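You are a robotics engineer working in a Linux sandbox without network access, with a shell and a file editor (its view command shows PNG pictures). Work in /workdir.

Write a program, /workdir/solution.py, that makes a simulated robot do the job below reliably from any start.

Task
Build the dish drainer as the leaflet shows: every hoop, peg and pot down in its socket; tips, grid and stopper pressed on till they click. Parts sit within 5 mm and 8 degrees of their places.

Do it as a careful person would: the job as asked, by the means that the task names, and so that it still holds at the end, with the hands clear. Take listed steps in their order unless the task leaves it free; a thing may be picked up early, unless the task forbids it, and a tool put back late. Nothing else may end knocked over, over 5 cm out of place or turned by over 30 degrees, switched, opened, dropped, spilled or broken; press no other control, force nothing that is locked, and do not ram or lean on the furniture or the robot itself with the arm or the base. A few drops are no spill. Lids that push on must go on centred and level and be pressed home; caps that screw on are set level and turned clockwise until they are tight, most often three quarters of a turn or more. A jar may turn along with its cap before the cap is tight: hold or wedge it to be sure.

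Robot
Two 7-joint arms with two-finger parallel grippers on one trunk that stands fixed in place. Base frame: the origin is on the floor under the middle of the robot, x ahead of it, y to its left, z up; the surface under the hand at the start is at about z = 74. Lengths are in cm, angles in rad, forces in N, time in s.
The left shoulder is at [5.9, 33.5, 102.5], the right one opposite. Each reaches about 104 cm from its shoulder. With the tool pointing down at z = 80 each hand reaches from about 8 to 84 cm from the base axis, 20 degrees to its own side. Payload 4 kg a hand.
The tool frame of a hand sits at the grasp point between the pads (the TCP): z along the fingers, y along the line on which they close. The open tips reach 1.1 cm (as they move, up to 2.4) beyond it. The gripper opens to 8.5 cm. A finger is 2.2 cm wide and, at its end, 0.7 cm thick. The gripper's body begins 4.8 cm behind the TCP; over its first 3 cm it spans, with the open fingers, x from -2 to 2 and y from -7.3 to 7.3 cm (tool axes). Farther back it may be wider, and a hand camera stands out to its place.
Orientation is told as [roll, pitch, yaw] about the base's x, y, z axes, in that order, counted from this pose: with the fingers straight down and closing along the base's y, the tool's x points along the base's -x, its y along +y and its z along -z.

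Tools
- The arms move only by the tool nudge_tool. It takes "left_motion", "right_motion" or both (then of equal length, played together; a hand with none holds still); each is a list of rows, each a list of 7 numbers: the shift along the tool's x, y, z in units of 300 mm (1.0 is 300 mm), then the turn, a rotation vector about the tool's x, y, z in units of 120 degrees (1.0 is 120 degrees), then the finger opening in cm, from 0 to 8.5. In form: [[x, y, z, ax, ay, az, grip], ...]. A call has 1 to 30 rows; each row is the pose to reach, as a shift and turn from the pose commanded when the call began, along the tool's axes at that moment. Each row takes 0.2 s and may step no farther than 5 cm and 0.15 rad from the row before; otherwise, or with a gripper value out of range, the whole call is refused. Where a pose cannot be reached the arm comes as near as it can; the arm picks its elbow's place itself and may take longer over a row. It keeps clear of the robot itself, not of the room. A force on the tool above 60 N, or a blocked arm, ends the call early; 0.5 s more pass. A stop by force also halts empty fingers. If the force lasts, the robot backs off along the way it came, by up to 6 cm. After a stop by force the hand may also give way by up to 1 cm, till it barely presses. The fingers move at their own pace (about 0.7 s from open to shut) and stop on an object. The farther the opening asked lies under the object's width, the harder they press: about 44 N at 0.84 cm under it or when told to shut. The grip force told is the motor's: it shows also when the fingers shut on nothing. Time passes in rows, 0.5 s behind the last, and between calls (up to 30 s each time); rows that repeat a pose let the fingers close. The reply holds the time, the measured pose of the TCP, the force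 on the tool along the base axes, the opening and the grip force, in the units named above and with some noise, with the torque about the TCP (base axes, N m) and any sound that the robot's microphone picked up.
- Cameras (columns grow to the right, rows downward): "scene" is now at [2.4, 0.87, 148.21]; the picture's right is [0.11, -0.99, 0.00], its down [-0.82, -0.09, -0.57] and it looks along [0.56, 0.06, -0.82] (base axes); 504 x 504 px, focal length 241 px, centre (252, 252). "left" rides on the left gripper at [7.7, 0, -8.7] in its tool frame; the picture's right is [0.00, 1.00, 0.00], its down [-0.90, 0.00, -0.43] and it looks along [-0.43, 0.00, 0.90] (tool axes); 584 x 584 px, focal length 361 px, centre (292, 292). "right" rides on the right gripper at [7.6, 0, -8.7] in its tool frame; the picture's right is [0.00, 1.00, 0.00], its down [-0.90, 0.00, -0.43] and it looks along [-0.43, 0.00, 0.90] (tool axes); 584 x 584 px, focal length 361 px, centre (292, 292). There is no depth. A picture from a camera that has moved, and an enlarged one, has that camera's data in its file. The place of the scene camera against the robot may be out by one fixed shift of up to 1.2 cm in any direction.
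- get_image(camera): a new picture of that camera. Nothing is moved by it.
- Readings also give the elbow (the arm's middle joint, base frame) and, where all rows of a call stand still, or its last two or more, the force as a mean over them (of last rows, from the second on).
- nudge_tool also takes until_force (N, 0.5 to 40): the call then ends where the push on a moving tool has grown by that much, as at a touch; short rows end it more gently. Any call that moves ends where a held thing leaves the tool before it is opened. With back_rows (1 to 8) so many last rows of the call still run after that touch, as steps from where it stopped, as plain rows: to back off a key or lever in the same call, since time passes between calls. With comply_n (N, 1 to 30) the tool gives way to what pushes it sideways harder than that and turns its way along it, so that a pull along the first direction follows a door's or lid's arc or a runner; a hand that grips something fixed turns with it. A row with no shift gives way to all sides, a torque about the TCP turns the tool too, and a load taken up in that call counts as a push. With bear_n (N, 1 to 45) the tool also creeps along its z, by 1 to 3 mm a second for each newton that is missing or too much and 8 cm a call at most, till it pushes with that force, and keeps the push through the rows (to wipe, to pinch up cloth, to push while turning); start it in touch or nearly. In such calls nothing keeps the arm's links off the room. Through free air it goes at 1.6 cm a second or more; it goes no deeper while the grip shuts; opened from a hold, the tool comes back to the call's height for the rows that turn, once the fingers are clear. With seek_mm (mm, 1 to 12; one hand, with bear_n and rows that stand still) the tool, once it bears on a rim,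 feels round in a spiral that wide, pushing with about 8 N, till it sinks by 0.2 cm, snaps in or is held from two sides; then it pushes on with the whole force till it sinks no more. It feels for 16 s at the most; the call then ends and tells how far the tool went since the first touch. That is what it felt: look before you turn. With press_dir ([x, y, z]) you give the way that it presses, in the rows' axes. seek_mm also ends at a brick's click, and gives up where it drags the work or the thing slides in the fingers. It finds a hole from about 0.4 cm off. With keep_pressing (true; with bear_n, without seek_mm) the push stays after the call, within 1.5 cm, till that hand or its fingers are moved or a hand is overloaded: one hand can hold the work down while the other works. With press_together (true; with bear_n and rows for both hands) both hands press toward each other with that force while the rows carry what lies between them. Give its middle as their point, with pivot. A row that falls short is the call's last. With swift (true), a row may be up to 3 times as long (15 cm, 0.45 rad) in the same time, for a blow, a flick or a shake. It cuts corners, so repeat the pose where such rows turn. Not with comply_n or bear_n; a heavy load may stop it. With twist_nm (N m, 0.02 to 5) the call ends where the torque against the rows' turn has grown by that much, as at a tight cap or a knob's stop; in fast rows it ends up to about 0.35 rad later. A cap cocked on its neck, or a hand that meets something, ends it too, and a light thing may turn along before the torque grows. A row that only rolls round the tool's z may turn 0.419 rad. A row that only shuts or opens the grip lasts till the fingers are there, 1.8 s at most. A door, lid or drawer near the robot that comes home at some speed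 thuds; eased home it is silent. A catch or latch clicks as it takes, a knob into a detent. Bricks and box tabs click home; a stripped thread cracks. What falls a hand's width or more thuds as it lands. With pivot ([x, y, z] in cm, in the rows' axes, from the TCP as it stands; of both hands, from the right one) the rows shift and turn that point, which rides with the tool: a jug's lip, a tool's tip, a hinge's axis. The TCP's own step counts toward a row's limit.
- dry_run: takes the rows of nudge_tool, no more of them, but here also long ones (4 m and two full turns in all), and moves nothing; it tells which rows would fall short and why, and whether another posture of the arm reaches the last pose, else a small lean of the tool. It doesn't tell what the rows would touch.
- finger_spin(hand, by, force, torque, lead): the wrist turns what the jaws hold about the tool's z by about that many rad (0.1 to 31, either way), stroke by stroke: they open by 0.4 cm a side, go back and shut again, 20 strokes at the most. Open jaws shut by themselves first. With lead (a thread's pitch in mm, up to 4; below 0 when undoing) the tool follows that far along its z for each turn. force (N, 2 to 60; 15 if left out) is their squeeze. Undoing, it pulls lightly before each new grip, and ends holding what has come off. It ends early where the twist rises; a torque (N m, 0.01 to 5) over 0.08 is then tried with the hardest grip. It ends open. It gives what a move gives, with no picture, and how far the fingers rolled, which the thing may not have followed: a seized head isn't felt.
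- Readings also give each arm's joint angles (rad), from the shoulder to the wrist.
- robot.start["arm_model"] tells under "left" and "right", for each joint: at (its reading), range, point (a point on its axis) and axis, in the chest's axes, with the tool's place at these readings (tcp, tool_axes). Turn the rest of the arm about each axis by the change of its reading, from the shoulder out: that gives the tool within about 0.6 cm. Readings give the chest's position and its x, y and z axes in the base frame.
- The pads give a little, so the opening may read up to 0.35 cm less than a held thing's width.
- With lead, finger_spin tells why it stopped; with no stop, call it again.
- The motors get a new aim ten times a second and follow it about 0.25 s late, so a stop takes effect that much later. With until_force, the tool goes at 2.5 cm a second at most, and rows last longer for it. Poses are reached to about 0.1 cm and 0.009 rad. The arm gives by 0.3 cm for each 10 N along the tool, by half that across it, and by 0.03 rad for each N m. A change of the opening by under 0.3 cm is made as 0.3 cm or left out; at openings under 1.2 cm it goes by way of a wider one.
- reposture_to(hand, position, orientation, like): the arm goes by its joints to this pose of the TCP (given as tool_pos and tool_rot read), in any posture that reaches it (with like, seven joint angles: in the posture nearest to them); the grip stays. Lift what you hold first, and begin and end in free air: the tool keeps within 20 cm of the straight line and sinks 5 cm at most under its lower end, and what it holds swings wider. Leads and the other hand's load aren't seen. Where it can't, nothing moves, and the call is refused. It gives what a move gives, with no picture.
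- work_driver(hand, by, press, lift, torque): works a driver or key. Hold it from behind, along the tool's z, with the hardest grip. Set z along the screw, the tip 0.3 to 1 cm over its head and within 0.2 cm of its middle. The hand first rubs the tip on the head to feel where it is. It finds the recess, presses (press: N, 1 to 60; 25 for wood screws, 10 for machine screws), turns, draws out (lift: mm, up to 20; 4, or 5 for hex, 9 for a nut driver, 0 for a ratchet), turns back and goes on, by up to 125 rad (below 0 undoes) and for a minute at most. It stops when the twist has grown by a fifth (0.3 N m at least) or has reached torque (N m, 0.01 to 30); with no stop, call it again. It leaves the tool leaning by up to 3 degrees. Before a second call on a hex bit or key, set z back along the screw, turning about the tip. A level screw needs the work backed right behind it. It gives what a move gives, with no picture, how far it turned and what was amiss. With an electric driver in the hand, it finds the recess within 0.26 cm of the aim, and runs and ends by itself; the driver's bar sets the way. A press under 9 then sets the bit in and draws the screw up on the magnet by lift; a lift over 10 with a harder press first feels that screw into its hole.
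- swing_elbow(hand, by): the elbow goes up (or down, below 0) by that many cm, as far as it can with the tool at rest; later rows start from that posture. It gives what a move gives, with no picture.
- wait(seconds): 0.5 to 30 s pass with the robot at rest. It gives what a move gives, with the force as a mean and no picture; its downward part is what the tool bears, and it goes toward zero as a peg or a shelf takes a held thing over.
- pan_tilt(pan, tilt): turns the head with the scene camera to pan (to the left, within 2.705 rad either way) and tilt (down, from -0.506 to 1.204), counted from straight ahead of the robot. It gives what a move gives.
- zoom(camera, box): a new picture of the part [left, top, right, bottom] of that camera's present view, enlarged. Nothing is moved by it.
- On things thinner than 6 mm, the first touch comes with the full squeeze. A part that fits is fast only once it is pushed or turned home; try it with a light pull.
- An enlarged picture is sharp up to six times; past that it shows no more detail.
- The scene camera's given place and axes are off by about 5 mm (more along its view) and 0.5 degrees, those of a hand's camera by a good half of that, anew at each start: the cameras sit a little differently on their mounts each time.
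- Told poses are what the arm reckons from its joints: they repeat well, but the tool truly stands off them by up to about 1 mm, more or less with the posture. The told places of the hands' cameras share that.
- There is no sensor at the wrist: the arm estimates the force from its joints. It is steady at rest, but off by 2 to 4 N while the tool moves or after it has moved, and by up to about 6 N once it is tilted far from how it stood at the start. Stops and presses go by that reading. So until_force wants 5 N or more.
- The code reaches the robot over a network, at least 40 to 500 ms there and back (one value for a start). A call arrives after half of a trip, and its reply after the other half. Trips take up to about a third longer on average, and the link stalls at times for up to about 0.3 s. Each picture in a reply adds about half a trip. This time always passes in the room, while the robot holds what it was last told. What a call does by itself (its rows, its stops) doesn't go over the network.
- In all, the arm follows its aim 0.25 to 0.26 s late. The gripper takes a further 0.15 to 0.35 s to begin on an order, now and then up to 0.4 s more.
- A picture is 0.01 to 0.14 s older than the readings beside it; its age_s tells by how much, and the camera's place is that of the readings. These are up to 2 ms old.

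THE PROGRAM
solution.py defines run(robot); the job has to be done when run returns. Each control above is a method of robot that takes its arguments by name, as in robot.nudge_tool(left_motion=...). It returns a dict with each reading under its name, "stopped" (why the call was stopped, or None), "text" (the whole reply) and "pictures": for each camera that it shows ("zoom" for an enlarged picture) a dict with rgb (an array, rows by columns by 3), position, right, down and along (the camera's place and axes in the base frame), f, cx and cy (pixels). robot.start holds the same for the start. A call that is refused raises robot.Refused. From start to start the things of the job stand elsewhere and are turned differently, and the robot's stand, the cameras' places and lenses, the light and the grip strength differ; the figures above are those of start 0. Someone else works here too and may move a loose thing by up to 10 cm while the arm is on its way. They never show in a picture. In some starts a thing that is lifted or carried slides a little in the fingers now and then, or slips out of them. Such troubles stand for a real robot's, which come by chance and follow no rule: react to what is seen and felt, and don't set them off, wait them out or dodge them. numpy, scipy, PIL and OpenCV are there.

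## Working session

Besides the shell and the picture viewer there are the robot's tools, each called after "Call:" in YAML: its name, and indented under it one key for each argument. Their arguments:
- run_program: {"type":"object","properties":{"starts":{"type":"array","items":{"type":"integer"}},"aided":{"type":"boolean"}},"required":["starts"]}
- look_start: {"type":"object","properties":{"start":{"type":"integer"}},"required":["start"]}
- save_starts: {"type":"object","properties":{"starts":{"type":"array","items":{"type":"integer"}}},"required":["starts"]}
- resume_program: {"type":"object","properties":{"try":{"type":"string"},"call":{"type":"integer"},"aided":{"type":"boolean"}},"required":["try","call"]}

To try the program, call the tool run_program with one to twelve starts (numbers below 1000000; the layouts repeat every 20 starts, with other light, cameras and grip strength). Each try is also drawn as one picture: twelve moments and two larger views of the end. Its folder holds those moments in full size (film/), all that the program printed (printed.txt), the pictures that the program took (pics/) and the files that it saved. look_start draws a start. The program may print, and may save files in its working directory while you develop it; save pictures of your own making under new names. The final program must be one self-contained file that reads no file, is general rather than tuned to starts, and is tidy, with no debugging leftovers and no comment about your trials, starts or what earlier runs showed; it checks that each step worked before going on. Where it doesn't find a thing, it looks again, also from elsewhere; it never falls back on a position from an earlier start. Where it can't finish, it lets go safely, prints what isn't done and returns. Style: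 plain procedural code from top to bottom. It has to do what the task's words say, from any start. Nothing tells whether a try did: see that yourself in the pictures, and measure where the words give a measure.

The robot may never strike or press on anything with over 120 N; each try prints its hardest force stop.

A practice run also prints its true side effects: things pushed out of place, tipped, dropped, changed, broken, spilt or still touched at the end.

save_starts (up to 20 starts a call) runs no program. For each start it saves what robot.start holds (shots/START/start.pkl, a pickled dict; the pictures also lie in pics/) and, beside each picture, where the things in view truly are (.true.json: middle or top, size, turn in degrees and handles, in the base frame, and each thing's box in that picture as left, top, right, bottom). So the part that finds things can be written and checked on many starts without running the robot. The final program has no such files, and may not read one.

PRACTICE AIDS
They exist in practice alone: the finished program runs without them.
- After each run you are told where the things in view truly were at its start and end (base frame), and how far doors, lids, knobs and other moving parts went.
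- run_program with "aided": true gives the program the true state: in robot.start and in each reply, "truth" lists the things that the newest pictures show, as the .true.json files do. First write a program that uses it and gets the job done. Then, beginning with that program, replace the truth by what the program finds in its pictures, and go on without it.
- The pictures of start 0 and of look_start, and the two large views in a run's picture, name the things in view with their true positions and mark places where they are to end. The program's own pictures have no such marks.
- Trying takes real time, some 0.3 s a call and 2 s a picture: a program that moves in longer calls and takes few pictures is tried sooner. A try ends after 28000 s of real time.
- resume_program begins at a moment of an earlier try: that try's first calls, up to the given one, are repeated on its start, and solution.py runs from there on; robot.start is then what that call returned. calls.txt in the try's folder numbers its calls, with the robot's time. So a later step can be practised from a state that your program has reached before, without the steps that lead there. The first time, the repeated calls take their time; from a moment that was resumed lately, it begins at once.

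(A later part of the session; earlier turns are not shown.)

```bash
cd /workdir; cat src/motion.py src/shapes.py src/plan.py
```

```text
# ---------------------------------------------------------------- geometry

def unit(v):
    v = np.asarray(v, float)
    return v / (np.linalg.norm(v, axis=-1, keepdims=True) + 1e-12)


def turn(vector):
    """Rotation matrix of a rotation vector."""
    return cv2.Rodrigues(np.asarray(vector, float).reshape(3, 1))[0]


def turn_vector(matrix):
    return Rotation.from_matrix(matrix).as_rotvec()


def pose(position=(0, 0, 0), rotation=None):
    result = np.eye(4)
    result[:3, 3] = position
    if rotation is not None:
        result[:3, :3] = rotation
    return result


def inverse(frame):
    return pose(-frame[:3, :3].T @ frame[:3, 3], frame[:3, :3].T)


def apply(frame, points):
    return np.asarray(points, float) @ frame[:3, :3].T + frame[:3, 3]


def shifted(frame, shift):
    return pose(frame[:3, 3] + shift, frame[:3, :3])


def yawed(angle):
    return turn([0, 0, angle])


def pointing_down(yaw, pitch=0.0, roll=0.0):
    return Rotation.from_euler("xyz", [roll, pitch, yaw]).as_matrix() @ FINGERS_DOWN


def gap_between(a, b):
    """Distance and angle between two poses."""
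    cosine = (np.trace(a[:3, :3].T @ b[:3, :3]) - 1) / 2
    return np.linalg.norm(a[:3, 3] - b[:3, 3]), np.arccos(np.clip(cosine, -1, 1))


def blend(a, b, share):
    spin = turn_vector(a[:3, :3].T @ b[:3, :3])
    return pose(a[:3, 3] + share * (b[:3, 3] - a[:3, 3]), a[:3, :3] @ turn(share * spin))


def subdivide(start, waypoints, step, angle):
    poses = []
    for goal in waypoints:
        distance, swing = gap_between(start, goal)
        count = max(1, int(np.ceil(max(distance / step, swing / angle))))
        poses += [blend(start, goal, k / count) for k in range(1, count + 1)]
        start = goal
    return poses


# ---------------------------------------------------------------- arms

def order(control, **arguments):
    """Calls a control of the robot and keeps its readings and sounds."""
    reply = getattr(WORLD["robot"], control)(**arguments)
    if "left_tool_pos" in reply:
        WORLD["reading"] = reply
    return reply


def reading(hand, name):
    return np.array(WORLD["reading"][hand + "_" + name], float)


def tool_pose(hand):
    roll, pitch, yaw = reading(hand, "tool_rot")
    return pose(reading(hand, "tool_pos"), pointing_down(yaw, pitch, roll))


def move(hand, waypoints, opening=None, step=4.0, rest=0, **options):
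    """Takes the tool through the waypoints. Returns the last reply."""
    if opening is not None:
        WORLD["opening"][hand] = float(np.clip(opening, 0, 8.5))
    poses = subdivide(WORLD["aim"][hand], waypoints, step, 0.14)
    poses += poses[-1:] * rest
    while poses:
        batch, poses = poses[:30], poses[30:]
        origin = inverse(WORLD["aim"][hand])
        rows = [[*(local[:3, 3] / 30), *(turn_vector(local[:3, :3]) / np.radians(120)),
                 WORLD["opening"][hand]] for local in (origin @ goal for goal in batch)]
        reply = order("nudge_tool", **{hand + "_motion": np.array(rows).tolist()}, **options)
        distance, swing = gap_between(batch[-1], tool_pose(hand))
        trace(hand, batch[-1], reply, options)
        if reply["stopped"] or distance > 0.4 or swing > 0.03 or "bear_n" in options:
            WORLD["aim"][hand] = tool_pose(hand)
            break
        WORLD["aim"][hand] = blend(batch[-1], tool_pose(hand), 0.25)
    return reply


def set_fingers(hand, opening):
    move(hand, [WORLD["aim"][hand]], opening, rest=1)
    return float(reading(hand, "opening"))


def take_over(robot):
    WORLD.clear()
    WORLD.update(robot=robot, reading=robot.start, parts=[], boards={}, leaflet=None, grey={}, sounds=0)
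    WORLD["aim"] = {hand: tool_pose(hand) for hand in SIDE}
    WORLD["opening"] = {hand: 8.5 for hand in SIDE}


# ---------------------------------------------------------------- shapes
# A piece is a convex body of revolution: (frame, rings), each ring a height and a radius.
# A solid is an upright slab with rounded corners: (frame, half sizes of its core, corner radius).

def frame_along(origin, axis):
    """A frame with its z along the axis and its y level."""
    axis = unit(axis)
    return pose(origin, yawed(np.arctan2(axis[1], axis[0])) @ turn([0, np.arccos(np.clip(axis[2], -1, 1)), 0]))


def lathe(*rings):
    return np.eye(4), np.array(rings, float)


def rod(start, end, radius):
    length = np.linalg.norm(np.subtract(end, start))
    return frame_along(start, np.subtract(end, start)), np.array([[0, radius], [length, radius]])


def hoop_pieces(height):
    bend = [(2.5 + 2 * np.cos(a), height - 2.6 + 2 * np.sin(a)) for a in np.linspace(0, np.pi / 2, 4)]
    line = [(0, y, z) for y, z in [(4.5, 1.9)] + bend + [(-y, z) for y, z in bend[::-1]] + [(-4.5, 1.9)]]
    return ([rod((0, y, 0), (0, y, 1.9), 0.42) for y in (-4.5, 4.5)]
            + [rod(a, b, 0.6) for a, b in zip(line, line[1:])])


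def piece_points(piece, count=32):
    frame, rings = piece
    angles = np.arange(count) * 2 * np.pi / count
    return apply(frame, np.concatenate([np.c_[r * np.cos(angles), r * np.sin(angles), np.full(count, z)]
                                        for z, r in rings]))


def piece_solid(piece):
    frame, rings = piece
    low, high = rings[0, 0], rings[-1, 0]
    return frame @ pose([0, 0, (low + high) / 2]), np.array([0, 0, (high - low) / 2]), rings[:, 1].max()


def block(low, high, radius=0.0):
    low, high = np.minimum(low, high), np.maximum(low, high)
    return pose((low + high) / 2), (high - low) / 2 - [radius, radius, 0], radius


def placed(frame, solids):
    return [(frame @ own, half, radius) for own, half, radius in solids]


def packed(solids):
    frames, halves, radii = (np.array(column, np.float32) for column in zip(*solids))
    return frames[:, :3, :3], -np.einsum("ni,nij->nj", frames[:, :3, 3], frames[:, :3, :3]), halves, radii


def distances(pack, points):
    """Signed distance of each point (columns) from each solid (rows)."""
    rotations, shifts, halves, radii = pack
    beyond = np.abs(np.asarray(points, np.float32) @ rotations + shifts[:, None]) - halves[:, None]
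    x, y, z = beyond[..., 0], beyond[..., 1], beyond[..., 2]
    side = np.hypot(np.maximum(x, 0), np.maximum(y, 0)) + np.minimum(np.maximum(x, y), 0) - radii[:, None]
    return np.hypot(np.maximum(side, 0), np.maximum(z, 0)) + np.minimum(np.maximum(side, z), 0)


def piece_surface(piece, spacing):
    frame, rings = piece
    profile = np.r_[[[rings[0, 0], 0]], rings, [[rings[-1, 0], 0]]]
    steps = [np.linspace(a, b, int(np.linalg.norm(b - a) / spacing) + 1, endpoint=False)
             for a, b in zip(profile, profile[1:])]
    return np.concatenate([piece_points((frame, [ring]), int(6.3 * ring[1] / spacing) + 2)
                           for ring in np.concatenate(steps)])


PIECES = {
    "stopper": [lathe((0, 0.63), (0.12, 0.75), (0.85, 0.75)), lathe((0.85, 1.4), (1.15, 1.4)),
                lathe((1.15, 0.7), (2.5, 0.78), (2.7, 0.6))],
    "tall hoop": hoop_pieces(11.6),
    "low hoop": hoop_pieces(8.3),
    "peg": [lathe((0, 0.42), (0.12, 0.52), (1.9, 0.52)), lathe((1.9, 0.72), (10.0, 0.72)),
            lathe((10.0, 0.47), (10.7, 0.47), (10.8, 0.37))],
    "tip": [lathe((0, 1.05), (0.85, 1.05), (1.35, 1.0), (1.88, 0.56))],
    "cutlery pot": [lathe((0, 2.47), (0.2, 2.65), (9.8, 2.65))],
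    "grid": [lathe((0, 3.0), (0.85, 3.0), (1.25, 2.95))],
    "brush pot": [lathe((0, 2.47), (0.2, 2.65), (6.6, 2.65))],
}
CLOUDS = {kind: [piece_points(piece) for piece in pieces] for kind, pieces in PIECES.items()}
HEIGHT = {kind: np.concatenate(clouds)[:, 2].max() for kind, clouds in CLOUDS.items()}
SURFACE = {kind: np.concatenate([piece_surface(piece, 0.4 if HEIGHT[kind] < 3 else 0.8) for piece in pieces])
           for kind, pieces in PIECES.items()}


def finger_length(opening):
    """How far the fingertips reach beyond the TCP."""
    return np.sqrt(5.75 ** 2 - (opening / 2 - 0.57) ** 2) - 3.3


def gripper_solids(opening):
    """Fingers, links, body, wrist and, last, the camera, in the tool frame."""
    w, tip = opening / 2, finger_length(opening)
    solids = []
    for s in (-1, 1):
        solids += [block([-1.1, s * w, tip - 3.75], [1.1, s * (w + 0.75), tip]),
                   block([-1.1, s * (w + 0.75), tip - 3.75], [1.1, s * (w + 1.5), tip - 1.7]),
                   block([-1.4, s * (w + 0.2), tip - 4.4], [1.4, s * (w + 2.3), tip - 3.75]),
                   block([-1.95, s * (w + 0.2), -4.8], [1.95, s * (w + 3.1), tip - 4.4])]
    near, far = max(w + 3.1, 4.8), max(w + 2.8, 6.0)
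    return solids + [block([-1.95, -near, -6.3], [1.95, near, -4.8]),
                     block([-1.95, -far, -10.5], [1.95, far, -6.3]),
                     block([-3.9, -3.9, -25], [3.9, 3.9, -7.8], 3.9),
                     block([-5.5, -5.5, -36], [5.5, 5.5, -25], 5.5),
                     block([-5.7, -1.4, -13.3], [-3, 1.4, -8.3]),
                     block([3, -4.5, -19], [7.6, 4.5, -13.5]),
                     block([4.5, -1.4, -13.5], [9.8, 1.4, -7.7])]


def robot_solids(hand, tool, opening, elbow):
    wrist = apply(tool, [0, 0, -WRIST])
    return ([piece_solid(rod(SHOULDER[hand], elbow, 6.0)), piece_solid(rod(elbow, wrist, 5.5))]
            + placed(tool, gripper_solids(opening)))


def arm_solids(hand):
    return robot_solids(hand, tool_pose(hand), reading(hand, "opening"), reading(hand, "elbow"))


def part_solids(kind, frame):
    return placed(frame, [piece_solid(piece) for piece in PIECES[kind]])


def middle_of(kind, frame):
    return apply(frame, [0, 0, HEIGHT[kind] / 2])


def lowest(kind, frame):
    return apply(frame, np.concatenate(CLOUDS[kind]))[:, 2].min()


def tilt_of(frame):
    return np.arccos(np.clip(frame[2, 2], -1, 1))


def fixture_solids():
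    """The base with its sockets, the table, the boards and the leaflet."""
    solids = [block([*-BASE_HALF, 0], [*BASE_HALF, BASE_FLOOR], 1.5)]
    for s in (-1, 1):
        solids += [block([-BASE_HALF[0] + 1, s * BASE_HALF[1], 0], [BASE_HALF[0] - 1, s * (BASE_HALF[1] - 0.4), 1.5]),
                   block([s * BASE_HALF[0], -BASE_HALF[1] + 1, 0], [s * (BASE_HALF[0] - 0.4), BASE_HALF[1] - 1, 1.5])]
    solids += [block([x - r, y - r, 0], [x + r, y + r, z], r) for (x, y, z), _, r in SOCKETS.values()]
    solids = placed(WORLD["base"], solids) + [block([-50, -150, TABLE - 10], [200, 150, TABLE])]
    for frame, holders in WORLD["boards"].values():
        solids += placed(frame, [block([*-BOARD_HALF, 0], [*BOARD_HALF, BOARD_TOP], 1.0)]
                         + [block([x - r, y - r, 0], [x + r, y + r, 2.4], r) for x, y, r in holders])
    return solids + leaflet_solids()


def leaflet_solids():
    if WORLD["leaflet"] is None:
        return []
    return (placed(WORLD["leaflet"] @ LEAFLET_LEAN, [block([-0.4, -21.5, 0], [1.5, 21.5, 30.5])])
            + placed(WORLD["leaflet"], [block([0, -21.5, 0], [16, 21.5, 1])]))


def scene_solids(leave_out=None):
    """Everything known to stand on the table."""
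    return fixture_solids() + [solid for part in WORLD["parts"] if part is not leave_out
                               for solid in part_solids(part["kind"], part["pose"])]


def floor_height(points):
    """Height of the table, a board or the base's floor under these points."""
    heights = np.full(np.shape(points)[:-1], TABLE)
    plates = [(frame, BOARD_HALF, BOARD_TOP) for frame, _ in WORLD["boards"].values()]
    for frame, half, top in plates + [(WORLD["base"], BASE_HALF, BASE_FLOOR)]:
        heights[(np.abs(apply(inverse(frame), points)[..., :2]) < half).all(-1)] = TABLE + top
    return heights


def surface_points(half, radius, spacing):
    """Points all over a solid's surface, in its own frame."""
    size = half + [radius, radius, 0]
    counts = np.ceil(2 * size / spacing).astype(int) + 1
    grid = np.stack(np.meshgrid(*(np.linspace(-1, 1, count) for count in counts), indexing="ij"), -1).reshape(-1, 3)
    points = grid[np.abs(grid).max(1) > 0.999] * size
    core = np.clip(points[:, :2], -half[:2], half[:2])
    out = points[:, :2] - core
    points[:, :2] = core + out * np.minimum(1, radius / (np.linalg.norm(out, axis=1, keepdims=True) + 1e-9))
    return points


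# ---------------------------------------------------------------- reach

def high_elbow(hand, wrist):
    """Where the elbow is when it stands highest."""
    span = np.clip(np.linalg.norm(wrist - SHOULDER[hand], axis=-1, keepdims=True), 12, UPPER_ARM + FOREARM - 0.01)
    way = unit(wrist - SHOULDER[hand])
    along = (UPPER_ARM ** 2 - FOREARM ** 2 + span ** 2) / (2 * span)
    return SHOULDER[hand] + along * way + np.sqrt(UPPER_ARM ** 2 - along ** 2) * unit(UP - way * way[..., 2:])
```

```bash
cd /workdir; cat src/sight.py
```

```text
# ---------------------------------------------------------------- pictures

def develop(camera, raw):
    """A picture with its camera's told pose and the robot's state at that moment."""
    axes = np.array([raw["right"], raw["down"], raw["along"]], float).T
    picture = dict(camera=camera, f=raw["f"], centre=np.array([raw["cx"], raw["cy"]], float),
                   told=pose(raw["position"], Rotation.from_matrix(axes).as_matrix()),
                   rgb=np.asarray(raw["rgb"], np.uint8), size=len(raw["rgb"]),
                   tools={hand: tool_pose(hand) for hand in SIDE},
                   arms=[solid for hand in SIDE for solid in arm_solids(hand)[:-1 if hand == camera else None]],
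                   openings={hand: float(reading(hand, "opening")) for hand in SIDE})
    red, green, blue = np.log(cv2.GaussianBlur(picture["rgb"].astype(np.float32), (0, 0), 0.8) + 8).transpose(2, 0, 1)
    picture["tone"] = np.dstack([(red + green + blue) / 3, red - green, green - blue])
    return picture


def eye(picture):
    return picture["told"] @ WORLD["mount"][picture["camera"]]


def project(picture, points, frame=None):
    local = apply(inverse(eye(picture) if frame is None else frame), points)
    return picture["centre"] + picture["f"] * local[..., :2] / np.maximum(local[..., 2:], 0.5)


def on_level(picture, pixels, height):
    """Where the rays through these pixels meet a level plane."""
    frame = eye(picture)
    flat = (np.asarray(pixels, float) - picture["centre"]) / picture["f"]
    rays = np.concatenate([flat, np.ones_like(flat[..., :1])], -1) @ frame[:3, :3].T
    return frame[:3, 3] + rays * (height - frame[2, 3]) / np.minimum(rays[..., 2:], -0.05)


def in_frame(picture, pixels, margin=2):
    return ((pixels > margin) & (pixels < picture["size"] - margin)).all(-1)


def sample(image, pixels):
    grid = (np.asarray(pixels) - 0.5).astype(np.float32)
    flat = grid.reshape(-1, 2)
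    padded = np.pad(flat, ((0, -len(flat) % 1024), (0, 0))).reshape(-1, 1024, 2)
    values = cv2.remap(image, padded, None, cv2.INTER_LINEAR, borderMode=cv2.BORDER_REPLICATE)
    return values.reshape(-1, *image.shape[2:])[:len(flat)].reshape(grid.shape[:-1] + image.shape[2:])


def level_grid(xs, ys, height):
    return np.stack(np.broadcast_arrays(xs[:, None], ys[None, :], height), -1).astype(float)


def snapshot(camera, points=None):
    """A new picture; enlarged round the given points, if there are any."""
    raw = WORLD["robot"].start["pictures"][camera]
    if points is not None:
        size = len(raw["rgb"])
        told = WORLD["scene_pose"] if camera == "scene" else tool_pose(camera) @ WORLD["camera_place"][camera]
        view = dict(centre=np.array([raw["cx"], raw["cy"]]), f=raw["f"])
        pixels = np.clip(project(view, points, told @ WORLD["mount"][camera]), 0, size)
        low, high = pixels.min(0), pixels.max(0)
        half = np.clip((high - low).max() / 2, size / 12, size / 2)
        if half < 0.45 * size:
            middle = np.clip((low + high) / 2, half, size - half)
            reply = order("zoom", camera=camera, box=[*map(float, middle - half), *map(float, middle + half)])
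            return keep(develop(camera, reply["pictures"]["zoom"]), reply)
    reply = order("get_image", camera=camera)
    return keep(develop(camera, reply["pictures"][camera]), reply)


def box_round(centre, half):
    return np.asarray(centre, float) + CUBE * half


def viewing_pose(hand, point, distance, rotation, row=-0.25):
    """The tool pose that shows the point above the fingers in the hand's picture."""
    place = WORLD["camera_place"][hand]
    ray = unit(rotation @ place[:3, :3] @ [0, row, 1])
    return pose(np.asarray(point) - distance * ray - rotation @ place[:3, 3], rotation)


def set_up_cameras():
    pictures = {camera: develop(camera, raw) for camera, raw in WORLD["robot"].start["pictures"].items()}
    WORLD["mount"] = {camera: np.eye(4) for camera in pictures}
    WORLD["camera_place"] = {hand: inverse(tool_pose(hand)) @ pictures[hand]["told"] for hand in SIDE}
    WORLD["scene_pose"] = pictures["scene"]["told"]


# ---------------------------------------------------------------- the base

def find_base_roughly(picture):
    """The pose of the grey tray on the warmer table, up to a half turn."""
    cell = 0.5
    xs, ys = np.arange(0, 110, cell), np.arange(-60, 70, cell)
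    pixels = project(picture, level_grid(xs, ys, TABLE + 1.2))
    warmth = sample(picture["tone"], pixels)[..., 1:].sum(-1)
    wood = np.percentile(warmth[60:160, 40:-40], 70)
    greyness = (np.clip((wood - warmth) / 0.2, 0, 2) - 1).astype(np.float32) * in_frame(picture, pixels)
    span = np.arange(-48, 49) * cell
    best = (-np.inf, None)
    for angle in np.radians(np.arange(0, 180, 3)):
        local = np.abs(level_grid(span, span, 0) @ yawed(angle))[..., :2] - BASE_HALF
        edge = local.max(-1)
        inner, outer = (edge < 0) & (edge > -2.5), (edge > 0.5) & (edge < 2.5)
        kernel = inner / inner.sum() - outer / outer.sum() + 0.5 * (edge < 0) / (edge < 0).sum()
        score = cv2.filter2D(greyness, -1, kernel.astype(np.float32), borderType=cv2.BORDER_CONSTANT)
        i, j = np.unravel_index(score.argmax(), score.shape)
        if score[i, j] > best[0]:
            best = (score[i, j], pose([xs[i], ys[j], TABLE], yawed(angle)))
    return best[1] if best[0] > 1.0 else None


def ring_response(picture, base, socket, reach, cell):
    """How well a socket's bright top ring fits at each place within reach of where it should be."""
    centre, inner, outer = SOCKETS[socket]
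    span = np.arange(-round((outer + 0.2) / cell), round((outer + 0.2) / cell) + 1) * cell
    wide = np.arange(-(len(span) // 2 + round(reach / cell)), len(span) // 2 + round(reach / cell) + 1) * cell
    pixels = project(picture, apply(base, level_grid(wide, wide, 0) + centre))
    patch = cv2.GaussianBlur(sample(picture["tone"][..., 0].copy(), pixels), (0, 0), 0.8)
    slopes = np.array(np.gradient(patch, cell))
    slopes = slopes / (np.hypot(*slopes) + 0.8) * in_frame(picture, pixels)
    offsets = level_grid(span, span, 0)[..., :2]
    radius = np.linalg.norm(offsets, axis=-1) + 1e-9
    profile = np.exp(-(radius - inner) ** 2 / 0.005) / inner - np.exp(-(radius - outer) ** 2 / 0.005) / outer
    profile /= np.abs(profile).sum()
    return sum(cv2.matchTemplate(slopes[k].astype(np.float32), (profile * offsets[..., k] / radius).astype(np.float32),
                                 cv2.TM_CCORR) for k in (0, 1))


def socket_marks(picture, base, sockets, reach=0.5, swing=0.0):
    """Finds the sockets near where the base's pose puts them. Returns (score, {socket: pixel})."""
    cell = 0.05
    if not sockets:
        return 0.0, {}
    slack = int(np.ceil(swing * 17 / cell)) + 5
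    steps = round(reach / cell)
    maps = [ring_response(picture, base, socket, (steps + slack) * cell, cell) for socket in sockets]
    widened = [cv2.dilate(cv2.GaussianBlur(m, (0, 0), 1.0), np.ones((5, 5))) for m in maps]
    centres = np.array([SOCKETS[socket][0] for socket in sockets])
    best = (-np.inf, None)
    for angle in np.linspace(-swing, swing, 2 * int(swing / 0.008) + 1):
        corners = np.round((centres @ yawed(angle).T - centres)[:, :2] / cell).astype(int) + slack
        total = sum(m[i:i + 2 * steps + 1, j:j + 2 * steps + 1] for m, (i, j) in zip(widened, corners))
        if total.max() > best[0]:
            best = (total.max(), corners + np.unravel_index(total.argmax(), total.shape))
    marks = {}
    for socket, centre, response, (i, j) in zip(sockets, centres, maps, best[1]):
        window = response[i - 4:i + 5, j - 4:j + 5]
        di, dj = np.unravel_index(window.argmax(), window.shape)
        i, j = i + di - 4, j + dj - 4
        if response[i, j] > 0.2:
            peak = np.array([i + vertex(*response[i - 1:i + 2, j]), j + vertex(*response[i, j - 1:j + 2])])
            marks[socket] = project(picture, apply(base, centre + [*(peak - steps - slack) * cell, 0]))
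    return best[0] / len(sockets), marks


def vertex(before, peak, after):
    """Offset of the top of a parabola through three equally spaced values."""
    return np.clip((before - after) / (2 * np.minimum(before - 2 * peak + after, -1e-9)), -1, 1)


def socket_misses(picture, marks, base, frame):
    """Sideways misses of the marks, in cm at the sockets."""
    points = apply(base, [SOCKETS[socket][0] for socket in marks])
    scale = np.linalg.norm(points - frame[:3, 3], axis=1, keepdims=True) / picture["f"]
    return ((project(picture, points, frame) - np.array(list(marks.values()))) * scale).ravel()


def slid(base, change):
    return pose(base[:3, 3] + [change[0], change[1], 0], yawed(change[2]) @ base[:3, :3])


def fit_base(picture, marks, base):
    """The base's pose on the table that explains the marks."""
    def misses(change):
        return np.r_[socket_misses(picture, marks, slid(base, change), eye(picture)) / 0.04, change / [3, 3, 0.02]]
    return slid(base, least_squares(misses, np.zeros(3), loss="soft_l1").x)


def calibrate(sightings, base):
    """Fits the cameras' mounts and the base's pose to the sockets seen from several poses."""
    cameras = sorted({picture["camera"] for picture, _ in sightings})

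    def unpack(values):
        mounts = values[3:3 + 6 * len(cameras)].reshape(-1, 6)
        return slid(base, values[:3]), dict(zip(cameras, mounts)), values[3 + 6 * len(cameras):].reshape(-1, 3)

    def misses(values):
        moved, mounts, sags = unpack(values)
        result = [sags.ravel() / 0.06]
        for camera, mount in mounts.items():
            result.append(mount / ([1.2] * 3 + [0.012] * 3 if camera == "scene" else [0.25, 0.25, 0.5] + [0.005] * 3))
        for (picture, marks), sag in zip(sightings, sags):
            mount = mounts[picture["camera"]]
            frame = shifted(picture["told"] @ pose(mount[:3], turn(mount[3:])), sag)
            result.append(socket_misses(picture, marks, moved, frame) / 0.025)
        return np.concatenate(result)

    start = np.zeros(3 + 6 * len(cameras) + 3 * len(sightings))
    start = least_squares(misses, start, x_scale="jac").x
    fit = least_squares(misses, start, loss="soft_l1", x_scale="jac")
    base, mounts, sags = unpack(fit.x)
    WORLD["mount"].update({camera: pose(mount[:3], turn(mount[3:])) for camera, mount in mounts.items()})
    note("calibration", np.median(np.abs(fit.fun)), {c: (m * [1, 1, 1, 1000, 1000, 1000]).round(2) for c, m in mounts.items()}, np.abs(sags).max())
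    return base
```

```bash
cd /workdir; cat src/parts.py
```

```text
# ---------------------------------------------------------------- finding parts

def ramp(values, zero, one):
    return np.clip((values - zero) / (one - zero), 0, 1)


def colour_map(picture, colour):
    """How much each pixel looks like the colour, judged against the grey of the base."""
    if colour not in picture:
        light, red, yellow = (picture["tone"] - WORLD["grey"][picture["camera"]]).astype(np.float32).transpose(2, 0, 1)
        warmth = (red + yellow) / 0.36
        plain = ramp(red, -0.2, -0.08)
        picture[colour] = {
            "teal": lambda: ramp(red, -0.08, -0.4),
            "orange": lambda: ramp(warmth, 1.7, 2.7),
            "wood": lambda: ramp(warmth, 0.55, 0.75) * ramp(warmth, 1.7, 1.45) * ramp(light, -0.5, -0.3),
            "black": lambda: plain * ramp(warmth, 0.85, 0.55) * ramp(light, -0.3, -0.65),
            "white": lambda: (plain * ramp(warmth, 0.95, 0.65) * ramp(light, -1.2, -0.7)
                              * ramp(warmth + np.maximum(light, 0), 0.1, 0.3)),
        }[colour]()
    return picture[colour]


def in_sight(camera, points, pack):
    """Which points are not hidden from the camera's place by the solids."""
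    lengths = np.linalg.norm(camera - points, axis=1)
    rays = (camera - points) / lengths[:, None]
    middle = points.mean(0)
    spread = np.linalg.norm(points - middle, axis=1).max() + 1.5
    near = distances(pack, np.linspace(middle, camera, int(lengths.mean() / 2) + 2)).min(1) < spread
    along, seen = np.full(len(points), 0.35), np.ones(len(points), bool)
    if near.any():
        pack = [column[near] for column in pack]
        for _ in range(24):
            todo = np.flatnonzero(seen & (along < lengths - 3))
            if not len(todo):
                break
            gaps = distances(pack, points[todo] + along[todo, None] * rays[todo]).min(0)
            seen[todo] = gaps > 0.06
            along[todo] += np.maximum(gaps, 0.25)
    return seen


def outline(picture, kind, frame, pack):
    """The visible outline of a part: its points, their pixels, their outward normals, and the share they make up."""
    camera = eye(picture)
    starts, ends = [], []
    for cloud in CLOUDS[kind]:
        points = apply(frame, cloud)
        corners = cv2.convexHull(project(picture, points, camera).astype(np.float32), returnPoints=False).ravel()
        starts.append(points[corners])
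        ends.append(points[np.roll(corners, -1)])
    firsts = np.cumsum([0] + [len(corners) for corners in starts[:-1]])
    starts, ends = np.concatenate(starts), np.concatenate(ends)
    anchors = project(picture, starts, camera)
    sides = project(picture, ends, camera) - anchors
    normals = unit(sides[:, ::-1] * [1, -1])
    run = np.r_[0, np.cumsum(np.linalg.norm(sides, axis=1))]
    count = 60 + 15 * len(firsts)
    side, share = np.divmod(np.interp((np.arange(count) + 0.5) / count * run[-1], run, np.arange(len(run))), 1)
    side = side.astype(int)
    points = starts[side] + share[:, None] * (ends - starts)[side]
    pixels = project(picture, points, camera)
    depths = (pixels + 1.5 * normals[side]) @ normals.T - (normals * anchors).sum(1)
    outer = (np.maximum.reduceat(depths, firsts, axis=1) > 0).all(1)
    seen = outer & in_frame(picture, pixels, 5)
    if seen.any():
        seen[seen] = in_sight(camera[:3, 3], points[seen], pack)
    return points[seen], pixels[seen], normals[side][seen], seen.sum() / max(outer.sum(), 1)


def find_edges(picture, colour, pixels, normals, reach, scale):
    """For each pixel, the offset along its normal to the best edge of that colour, and how clear the edge is."""
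    step = max(0.5, 0.015 * scale)
    blur = max(1.0, 0.035 * scale) / step
    side = int(np.ceil(max(2.0, 0.1 * scale) / step))
    count = int(np.ceil(max(reach * scale, 1.5) / step)) + 1
    offsets = np.arange(-count - 2 * side, count + 2 * side + 1) * step
    lines = pixels[:, None] + offsets[:, None] * normals[:, None]
    profile = sample(picture["rgb"], lines).astype(np.float32) + 8
    profile = cv2.GaussianBlur(profile / profile.mean(1, keepdims=True), (2 * int(2.5 * blur) + 1, 1), blur)
    slope = np.gradient(profile, axis=1) * 3.5 * blur
    grey = slope.mean(-1)
    strength = np.sqrt(grey ** 2 + 5 * ((slope - grey[..., None]) ** 2).sum(-1))
    likeness = cv2.blur(sample(colour_map(picture, colour), lines), (side | 1, 1))
    inside, outside = likeness[:, side:-3 * side], likeness[:, 3 * side:-side]
    floor, tolerance = (0.3, 0.5) if colour == "white" else (0.0, 0.85)
    strength, offsets = strength[:, 2 * side:-2 * side], offsets[2 * side:-2 * side]
    clarity = strength / (strength + 0.15) * (floor + (1 - floor) * inside) * (1 - tolerance * outside)
    before, peak, after = strength[:, :-2], strength[:, 1:-1], strength[:, 2:]
    clarity = clarity[:, 1:-1] * (peak >= before) * (peak >= after)
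    best = (clarity * np.exp(-0.7 * (offsets[1:-1] / offsets[-1]) ** 2)).argmax(1)
    at = np.arange(len(best)), best
    return offsets[1:-1][best] + step * vertex(before[at], peak[at], after[at]), clarity[at]


def belief(frame, shifts, turns, axes=np.eye(3), pivot=None):
    """What is known of a pose beforehand: its spreads along and about the axes, turning about the pivot."""
    return frame, np.r_[shifts, turns], axes, frame[:3, 3] if pivot is None else np.asarray(pivot, float)


def blockers(pictures, leave_out=None):
    solids = scene_solids(leave_out)
    return [(picture, packed(solids + picture["arms"])) for picture in pictures]


def fit_part(kind, views, prior, reaches, frame=None):
    """The pose at which the part's outline lies best on the edges in the pictures."""
    expected, spreads, axes, pivot = prior
    frame = expected if frame is None else frame
    grip = apply(inverse(expected), pivot)
    stiffness = np.kron(np.eye(2), axes.T) / spreads[:, None]
    size = 6 + 2 * len(views)
    for reach in reaches:
        centre = apply(frame, grip)
        rows, misses, weights = [np.zeros((0, size))], [[]], [[]]
        for k, (picture, pack) in enumerate(views):
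            points, pixels, normals, share = outline(picture, kind, frame, pack)
            if len(points) < 6:
                continue
            camera = eye(picture)
            local = apply(inverse(camera), points)
            scale = picture["f"] / local[:, 2]
            offsets, clarity = find_edges(picture, COLOUR[kind], pixels, normals, reach, scale.mean())
            ways = np.c_[normals, -(normals * local[:, :2]).sum(1) / local[:, 2]] @ camera[:3, :3].T
            row = np.zeros((len(points), size))
            row[:, :3], row[:, 3:6], row[:, 6 + 2 * k:8 + 2 * k] = ways, np.cross(points - centre, ways), normals
            rows.append(row)
            misses.append(offsets / scale)
            weights.append(clarity ** 2 * share * 60 / len(points) / (0.03 ** 2 + (0.5 / scale) ** 2))
        rows, misses, weights = np.concatenate(rows), np.concatenate(misses), np.concatenate(weights)
        held = np.diag(np.r_[np.zeros(6), np.full(size - 6, 1 / 0.06 ** 2)])
        held[:6, :6] = stiffness.T @ stiffness
        pull = -held[:, :6] @ np.r_[centre - pivot, turn_vector(frame[:3, :3] @ expected[:3, :3].T)]
        change = np.zeros(size)
        for width in np.geomspace(reach, max(reach / 4, 0.04), 5):
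            trust = weights / (1 + ((misses - rows @ change) / width) ** 2) ** 2
            change = np.linalg.solve(rows.T * trust @ rows + held, rows.T @ (trust * misses) + pull)
        rotation = turn(change[3:6]) @ frame[:3, :3]
        frame = pose(centre + change[:3] - rotation @ grip, rotation)
    return frame


def hollowness(kind, views, frame):
    """Above zero if the part's mouth looks darker than its rim, and its other end does not."""
    height, facing, inner, outer = MOUTH[kind]
    angles = np.arange(16) * np.pi / 8
    circle = np.c_[np.cos(angles), np.sin(angles), np.zeros(16)]
    total, weight = 0.0, 0.1
    for sign in (1, -1):
        end = frame @ pose([0, 0, height if sign > 0 else HEIGHT[kind] - height])
        rim = apply(end, np.linspace(inner - 0.05, outer - 0.05, 4)[:, None, None] * circle)
        hole = apply(end, np.concatenate([circle * inner * 0.3, circle * inner * 0.65]))
        for picture, pack in views:
            camera = eye(picture)[:3, 3]
            squareness = sign * facing * end[:3, 2] @ unit(camera - end[:3, 3])
            if (squareness > 0.15 and in_frame(picture, project(picture, rim)).all()
                    and in_sight(camera, hole, pack).all()):
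                edge, middle = (sample(picture["tone"], project(picture, points))[..., 0] for points in (rim, hole))
                contrast = np.median(edge.max(0)) - middle.mean() + middle.std()
                if DEBUG: note("   hollow", kind, round(np.degrees(tilt_of(frame))), sign, round(squareness, 2), round(float(contrast), 2))
                total += sign * squareness * np.clip((contrast - 0.17) / 0.1, -1, 1)
                weight += squareness
    return total / weight


def match(kind, views, frame):
    """How well the pictures bear out the part at this pose (0 to 1), and how many whole outlines that rests on."""
    total, weight = 0.0, 0.0
    for picture, pack in views:
        points, pixels, normals, share = outline(picture, kind, frame, pack)
        if len(points) >= 6:
            scale = picture["f"] / np.linalg.norm(points.mean(0) - eye(picture)[:3, 3])
            offsets, clarity = find_edges(picture, COLOUR[kind], pixels, normals, 0.22, scale)
            shift = np.linalg.solve(normals.T * clarity @ normals + 0.05 * len(points) * np.eye(2),
                                    normals.T @ (clarity * offsets))
            near = np.exp(-0.5 * (offsets - normals @ shift) ** 2 / ((0.06 * scale) ** 2 + 0.5 ** 2))
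            total += share * np.mean(ramp(clarity, 0.08, 0.35) * near)
            weight += share
    return total / (weight + 0.02), weight


def resting(kind, rotation, position, floor):
    """The pose with this rotation, its middle over the position, and its lowest point on the floor."""
    frame = pose(-rotation @ [0, 0, HEIGHT[kind] / 2], rotation)
    return shifted(frame, [position[0], position[1], floor - lowest(kind, frame)])


def rest_rotations(kind):
    rotations = []
    for tilt in np.radians(RESTS[kind]):
        upright = abs(np.sin(tilt)) < 0.01
        if "hoop" in kind:
            headings = np.arange(12 if upright else 24) * np.pi / 12
        else:
            headings = [0] if upright else np.arange(0, 2 * np.pi, np.pi / (4 if HEIGHT[kind] < 3 else 8))
        rotations += [yawed(heading) @ turn([0, tilt, 0]) for heading in headings]
    return rotations


def cover(picture, solids):
    """Where the solids show in the picture."""
    mask = np.zeros((picture["size"],) * 2, np.float32)
    view = inverse(eye(picture))
    for frame, half, radius in solids:
        local = apply(view @ frame, surface_points(half + 0.1, radius, max(radius / 2, half.max() / 3)))
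        pixels = project(picture, local[local[:, 2] > 1], np.eye(4))
        if len(pixels) > 2:
            cv2.fillConvexPoly(mask, cv2.convexHull(pixels.astype(np.int32)), 1)
    return mask


def colour_volume(pictures, colour, xs, ys, zs):
    """For each place in a block of space, how well the pictures agree that something unknown has the colour."""
    points = np.stack(np.meshgrid(zs, xs, ys, indexing="ij"), -1)[..., [1, 2, 0]]
    known = leaflet_solids()[:1] + [solid for part in WORLD["parts"] for solid in part_solids(part["kind"], part["pose"])]
    total, count = np.zeros(points.shape[:3], np.float32), np.full(points.shape[:3], 0.5, np.float32)
    for picture in pictures:
        free = 1 - cover(picture, known + picture["arms"])
        free[[0, -1]] = free[:, [0, -1]] = 0
        both = sample(np.dstack([free * colour_map(picture, colour), free]), project(picture, points))
        total += both[..., 0]
        count += both[..., 1]
    return total / count


def probe_points(kind):
    """Points within the part, and points a little outside it."""
    pack = packed(part_solids(kind, np.eye(4)))
    points = np.random.default_rng(0).uniform([-4.5, -7, -1.5], [4.5, 7, HEIGHT[kind] + 1.5], (30000, 3))
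    depth = distances(pack, points).min(0)
    return points[(depth < -0.25) & (depth > -0.9)][:40], points[(depth > 0.9) & (depth < 1.4)][:60]


def likely_places(kind, pictures, low, high, count):
    """The places where the colours suggest the part, each with the poses worth trying there."""
    cell, pad = 0.5, 20
    xs, ys = (np.arange(low[k] - pad * cell, high[k] + pad * cell, cell) for k in (0, 1))
    zs = TABLE + 0.25 + np.arange(0, max(HEIGHT[kind] + 1, 6 if "pot" in kind else 3), cell)
    volume = colour_volume(pictures, COLOUR[kind], xs, ys, zs) ** 2
    grid = level_grid(xs[pad:-pad], ys[pad:-pad], TABLE)
    inner, outer = probe_points(kind)
    rotations, maps = rest_rotations(kind), []
    for rotation in rotations:
        frame = resting(kind, rotation, (0, 0), 0.4)
        shell = apply(frame, outer)
        shell = shell[(shell[:, 2] > 0.4) & (shell[:, 2] < zs[-1] - TABLE)]
        means = [sum(volume[min(k, len(zs) - 1), pad + i:i - pad, pad + j:j - pad]
                     for i, j, k in np.round((points - [0, 0, 0.25]) / cell).astype(int)) / len(points)
                 for points in (apply(frame, inner), shell)]
        maps.append(means[0] - 0.8 * means[1])
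    maps = np.array(maps) * (table_margin(grid) > 0)
    places = []
    while len(places) < count and maps.max() > 0.08:
        _, i, j = np.unravel_index(maps.argmax(), maps.shape)
        near = np.linalg.norm(grid - grid[i, j], axis=-1) < (1.6 if kind in ("tip", "stopper", "peg") else 3.0)
        scores, cells = maps[:, near].max(1), maps[:, near].argmax(1)
        chosen = [n for n in np.argsort(-scores) if HEIGHT[kind] < 3 or scores[n] > 0.75 * scores.max()]
        places.append((scores.max(), [resting(kind, rotations[n], grid[near][cells[n]], TABLE + 0.4)
                                      for n in chosen[:18 if HEIGHT[kind] < 3 else 4]]))
        maps[:, near] = 0
    return places


def stands_in_holder(kind, frame):
    return ("hoop" in kind or kind == "peg") and tilt_of(frame) < 0.3


def rest_pose(kind, views, frames):
    """The best fit among the part's ways of resting that start from these poses, as (score, pose)."""
    fixtures = packed(fixture_solids())

    def hovering(frame):
        return 0.0 if stands_in_holder(kind, frame) else distances(fixtures, apply(frame, SURFACE[kind])).min()

    def fitted(frame, rise, lean, reaches, strictness=0.4):
        prior = belief(frame, [2, 2, rise], [lean, lean, 0.5], pivot=middle_of(kind, frame))
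        frame = fit_part(kind, views, prior, reaches)
        score, weight = match(kind, views, frame)
        score = score * min(1.0, weight / 0.6) - strictness * ramp(abs(hovering(frame)), 0.15, 0.9)
        return score + (0.08 * hollowness(kind, views, frame) if kind in MOUTH and score > 0.2 else 0.0), frame

    def best(fits):
        return max(fits, key=lambda fit: fit[0])

    rough = sorted((fitted(frame, 0.4, 0.02, (0.9, 0.5), 0.0) for frame in frames), key=lambda fit: -fit[0])
    level, leaning = [], []
    for score, frame in rough[:3]:
        tilt = min(np.radians(RESTS[kind]), key=lambda rest: abs(rest - tilt_of(frame)))
        rotation = turn(unit(np.cross(UP, frame[:3, 2])) * (tilt - tilt_of(frame))) @ frame[:3, :3]
        middle = middle_of(kind, frame)
        floors = set(floor_height(box_round(middle, np.ptp(apply(frame, SURFACE[kind]), axis=0) / 2 + 0.5)))
        for floor in {TABLE + BOARD_TOP} if stands_in_holder(kind, frame) else floors:
            level.append(fitted(resting(kind, rotation, middle, floor), 0.02, 0.003, (0.5, 0.3, 0.2)))
        if score > 0.15 and (max(floors) > TABLE or not WORLD["boards"]):
            frame = fitted(frame, 0.5, 0.6, (0.7, 0.5, 0.3, 0.3))[1]
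            for _ in range(2):
                score, frame = fitted(shifted(frame, -hovering(frame) * UP), 0.06, 0.1, (0.3, 0.2))
            lean = np.abs(np.radians(RESTS[kind]) - tilt_of(frame)).min()
            if lean > (0.2 if kind in ("tip", "stopper") else 0.07):
                leaning.append((score - 0.02, frame))
    return best(level + leaning)


def search(kind, pictures, low, high, wanted):
    """Adds up to so many parts of the kind, found between the corners of a stretch of table, to the known ones."""
    views = blockers(pictures)
    fits = []
    for strength, frames in likely_places(kind, pictures, low, high, wanted + 3):
        if sum(score > 0.6 for score, _ in fits) < wanted:
            fits.append(rest_pose(kind, views, frames))
            note("  fit", kind, round(float(strength), 2), round(fits[-1][0], 2), middle_of(kind, fits[-1][1]), round(np.degrees(tilt_of(fits[-1][1]))))
    found = []
    for score, frame in sorted(fits, key=lambda fit: -fit[0]):
        taken = [solid for part in WORLD["parts"] for solid in part_solids(part["kind"], part["pose"])]
        free = not taken or np.mean(distances(packed(taken), apply(frame, probe_points(kind)[0])).min(0) < 0) < 0.3
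        if score > 0.35 and free and len(found) < wanted:
            found.append(dict(kind=kind, pose=frame, place=None, score=score))
            WORLD["parts"].append(found[-1])
    return found


# ---------------------------------------------------------------- table, leaflet and boards

def note_grey(picture):
    """Takes the colour of the base's floor as this camera's grey."""
    floor = level_grid(np.arange(-14.0, 8), np.array([-4.0, -3, 3, 4, 5]), BASE_FLOOR).reshape(-1, 3)
    WORLD["grey"][picture["camera"]] = np.median(sample(picture["tone"], project(picture, apply(WORLD["base"], floor))), 0)


def find_table(pictures):
    """Maps how far each place is from the table's edge, and from anything that is not bare wood."""
    grid = level_grid(np.arange(0.0, 100), np.arange(-90.0, 90), TABLE)
    wood = np.max([sample(colour_map(picture, "wood") * (1 - cover(picture, picture["arms"])), project(picture, grid))
                   for picture in pictures], 0)
    wood = cv2.morphologyEx((wood > 0.5).astype(np.uint8), cv2.MORPH_OPEN, np.ones((3, 3)))
    _, labels, sizes, _ = cv2.connectedComponentsWithStats(wood)
    top = np.zeros_like(wood)
    cv2.fillConvexPoly(top, cv2.convexHull(cv2.findNonZero((labels == 1 + sizes[1:, 4].argmax()).astype(np.uint8))), 1)
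    WORLD["table"] = np.dstack([cv2.distanceTransform(np.pad(mask, 1), cv2.DIST_L2, 5)[1:-1, 1:-1]
                                for mask in (top, wood & top)])


def table_margin(points, layer=0):
    return sample(WORLD["table"], np.asarray(points)[..., 1::-1] + [90.5, 0.5])[..., layer]


def find_leaflet(picture):
    """The pose of the leaflet's lower edge, from its pale margin against the table and the wall."""
    paleness = picture["tone"] @ np.float32([0.5, -1, -1])
    along = np.linspace(-1, 1, 25)
    edge = np.r_[np.c_[21 * along, 0 * along], np.c_[21.1 + 0 * along, 15 + 14 * along],
                 np.c_[-21.1 + 0 * along, 15 + 14 * along]]
    inwards = np.repeat([[0, 1.0], [-1, 0], [1, 0]], 25, axis=0)
    places = level_grid(WORLD["base"][0, 3] + np.arange(12, 40, 0.6), np.arange(-30, 40, 0.6), TABLE)
    best = (0.08, None)
    for angle in np.arange(-0.4, 0.41, 0.02):
        frame = pose(rotation=yawed(angle)) @ LEAFLET_LEAN
        inner, outer = (sample(paleness, project(picture, places[:, :, None] + apply(
            frame, np.c_[np.zeros(75), edge + depth * inwards]))) for depth in (0.45, -0.9))
        score = np.clip(inner - outer, -0.2, 0.3).mean(-1)
        if score.max() > best[0]:
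            best = (score.max(), pose(places.reshape(-1, 3)[score.argmax()], yawed(angle)))
    note("leaflet", best[0], best[1] is not None and (best[1][:2, 3], np.arctan2(best[1][1, 0], best[1][0, 0])))
    return best[1]


def find_boards():
    """Places the two boards under the hoops and pegs that stand in them."""
    standing = [part for part in WORLD["parts"] if part["place"] is None and stands_in_holder(part["kind"], part["pose"])]
    hoops = [part["pose"] for part in standing if "hoop" in part["kind"]]
    pegs = sorted((part["pose"][:3, 3] for part in standing if part["kind"] == "peg"), key=lambda foot: foot[0])
    if len(hoops) == 6:
        way = sum(frame[:3, 1] * np.sign(frame[0, 1]) for frame in hoops)
        middle = np.mean([frame[:2, 3] for frame in hoops], 0)
        WORLD["boards"]["hoops"] = pose([*middle, TABLE], yawed(np.arctan2(way[1], way[0]))), HOOP_HOLDERS
    if len(pegs) == 3:
        way = unit(pegs[2] - pegs[0])
        middle = np.mean(pegs, 0) - PEG_HOLDERS[1][0] * way
        WORLD["boards"]["pegs"] = pose([*middle[:2], TABLE], yawed(np.arctan2(way[1], way[0]))), PEG_HOLDERS
```

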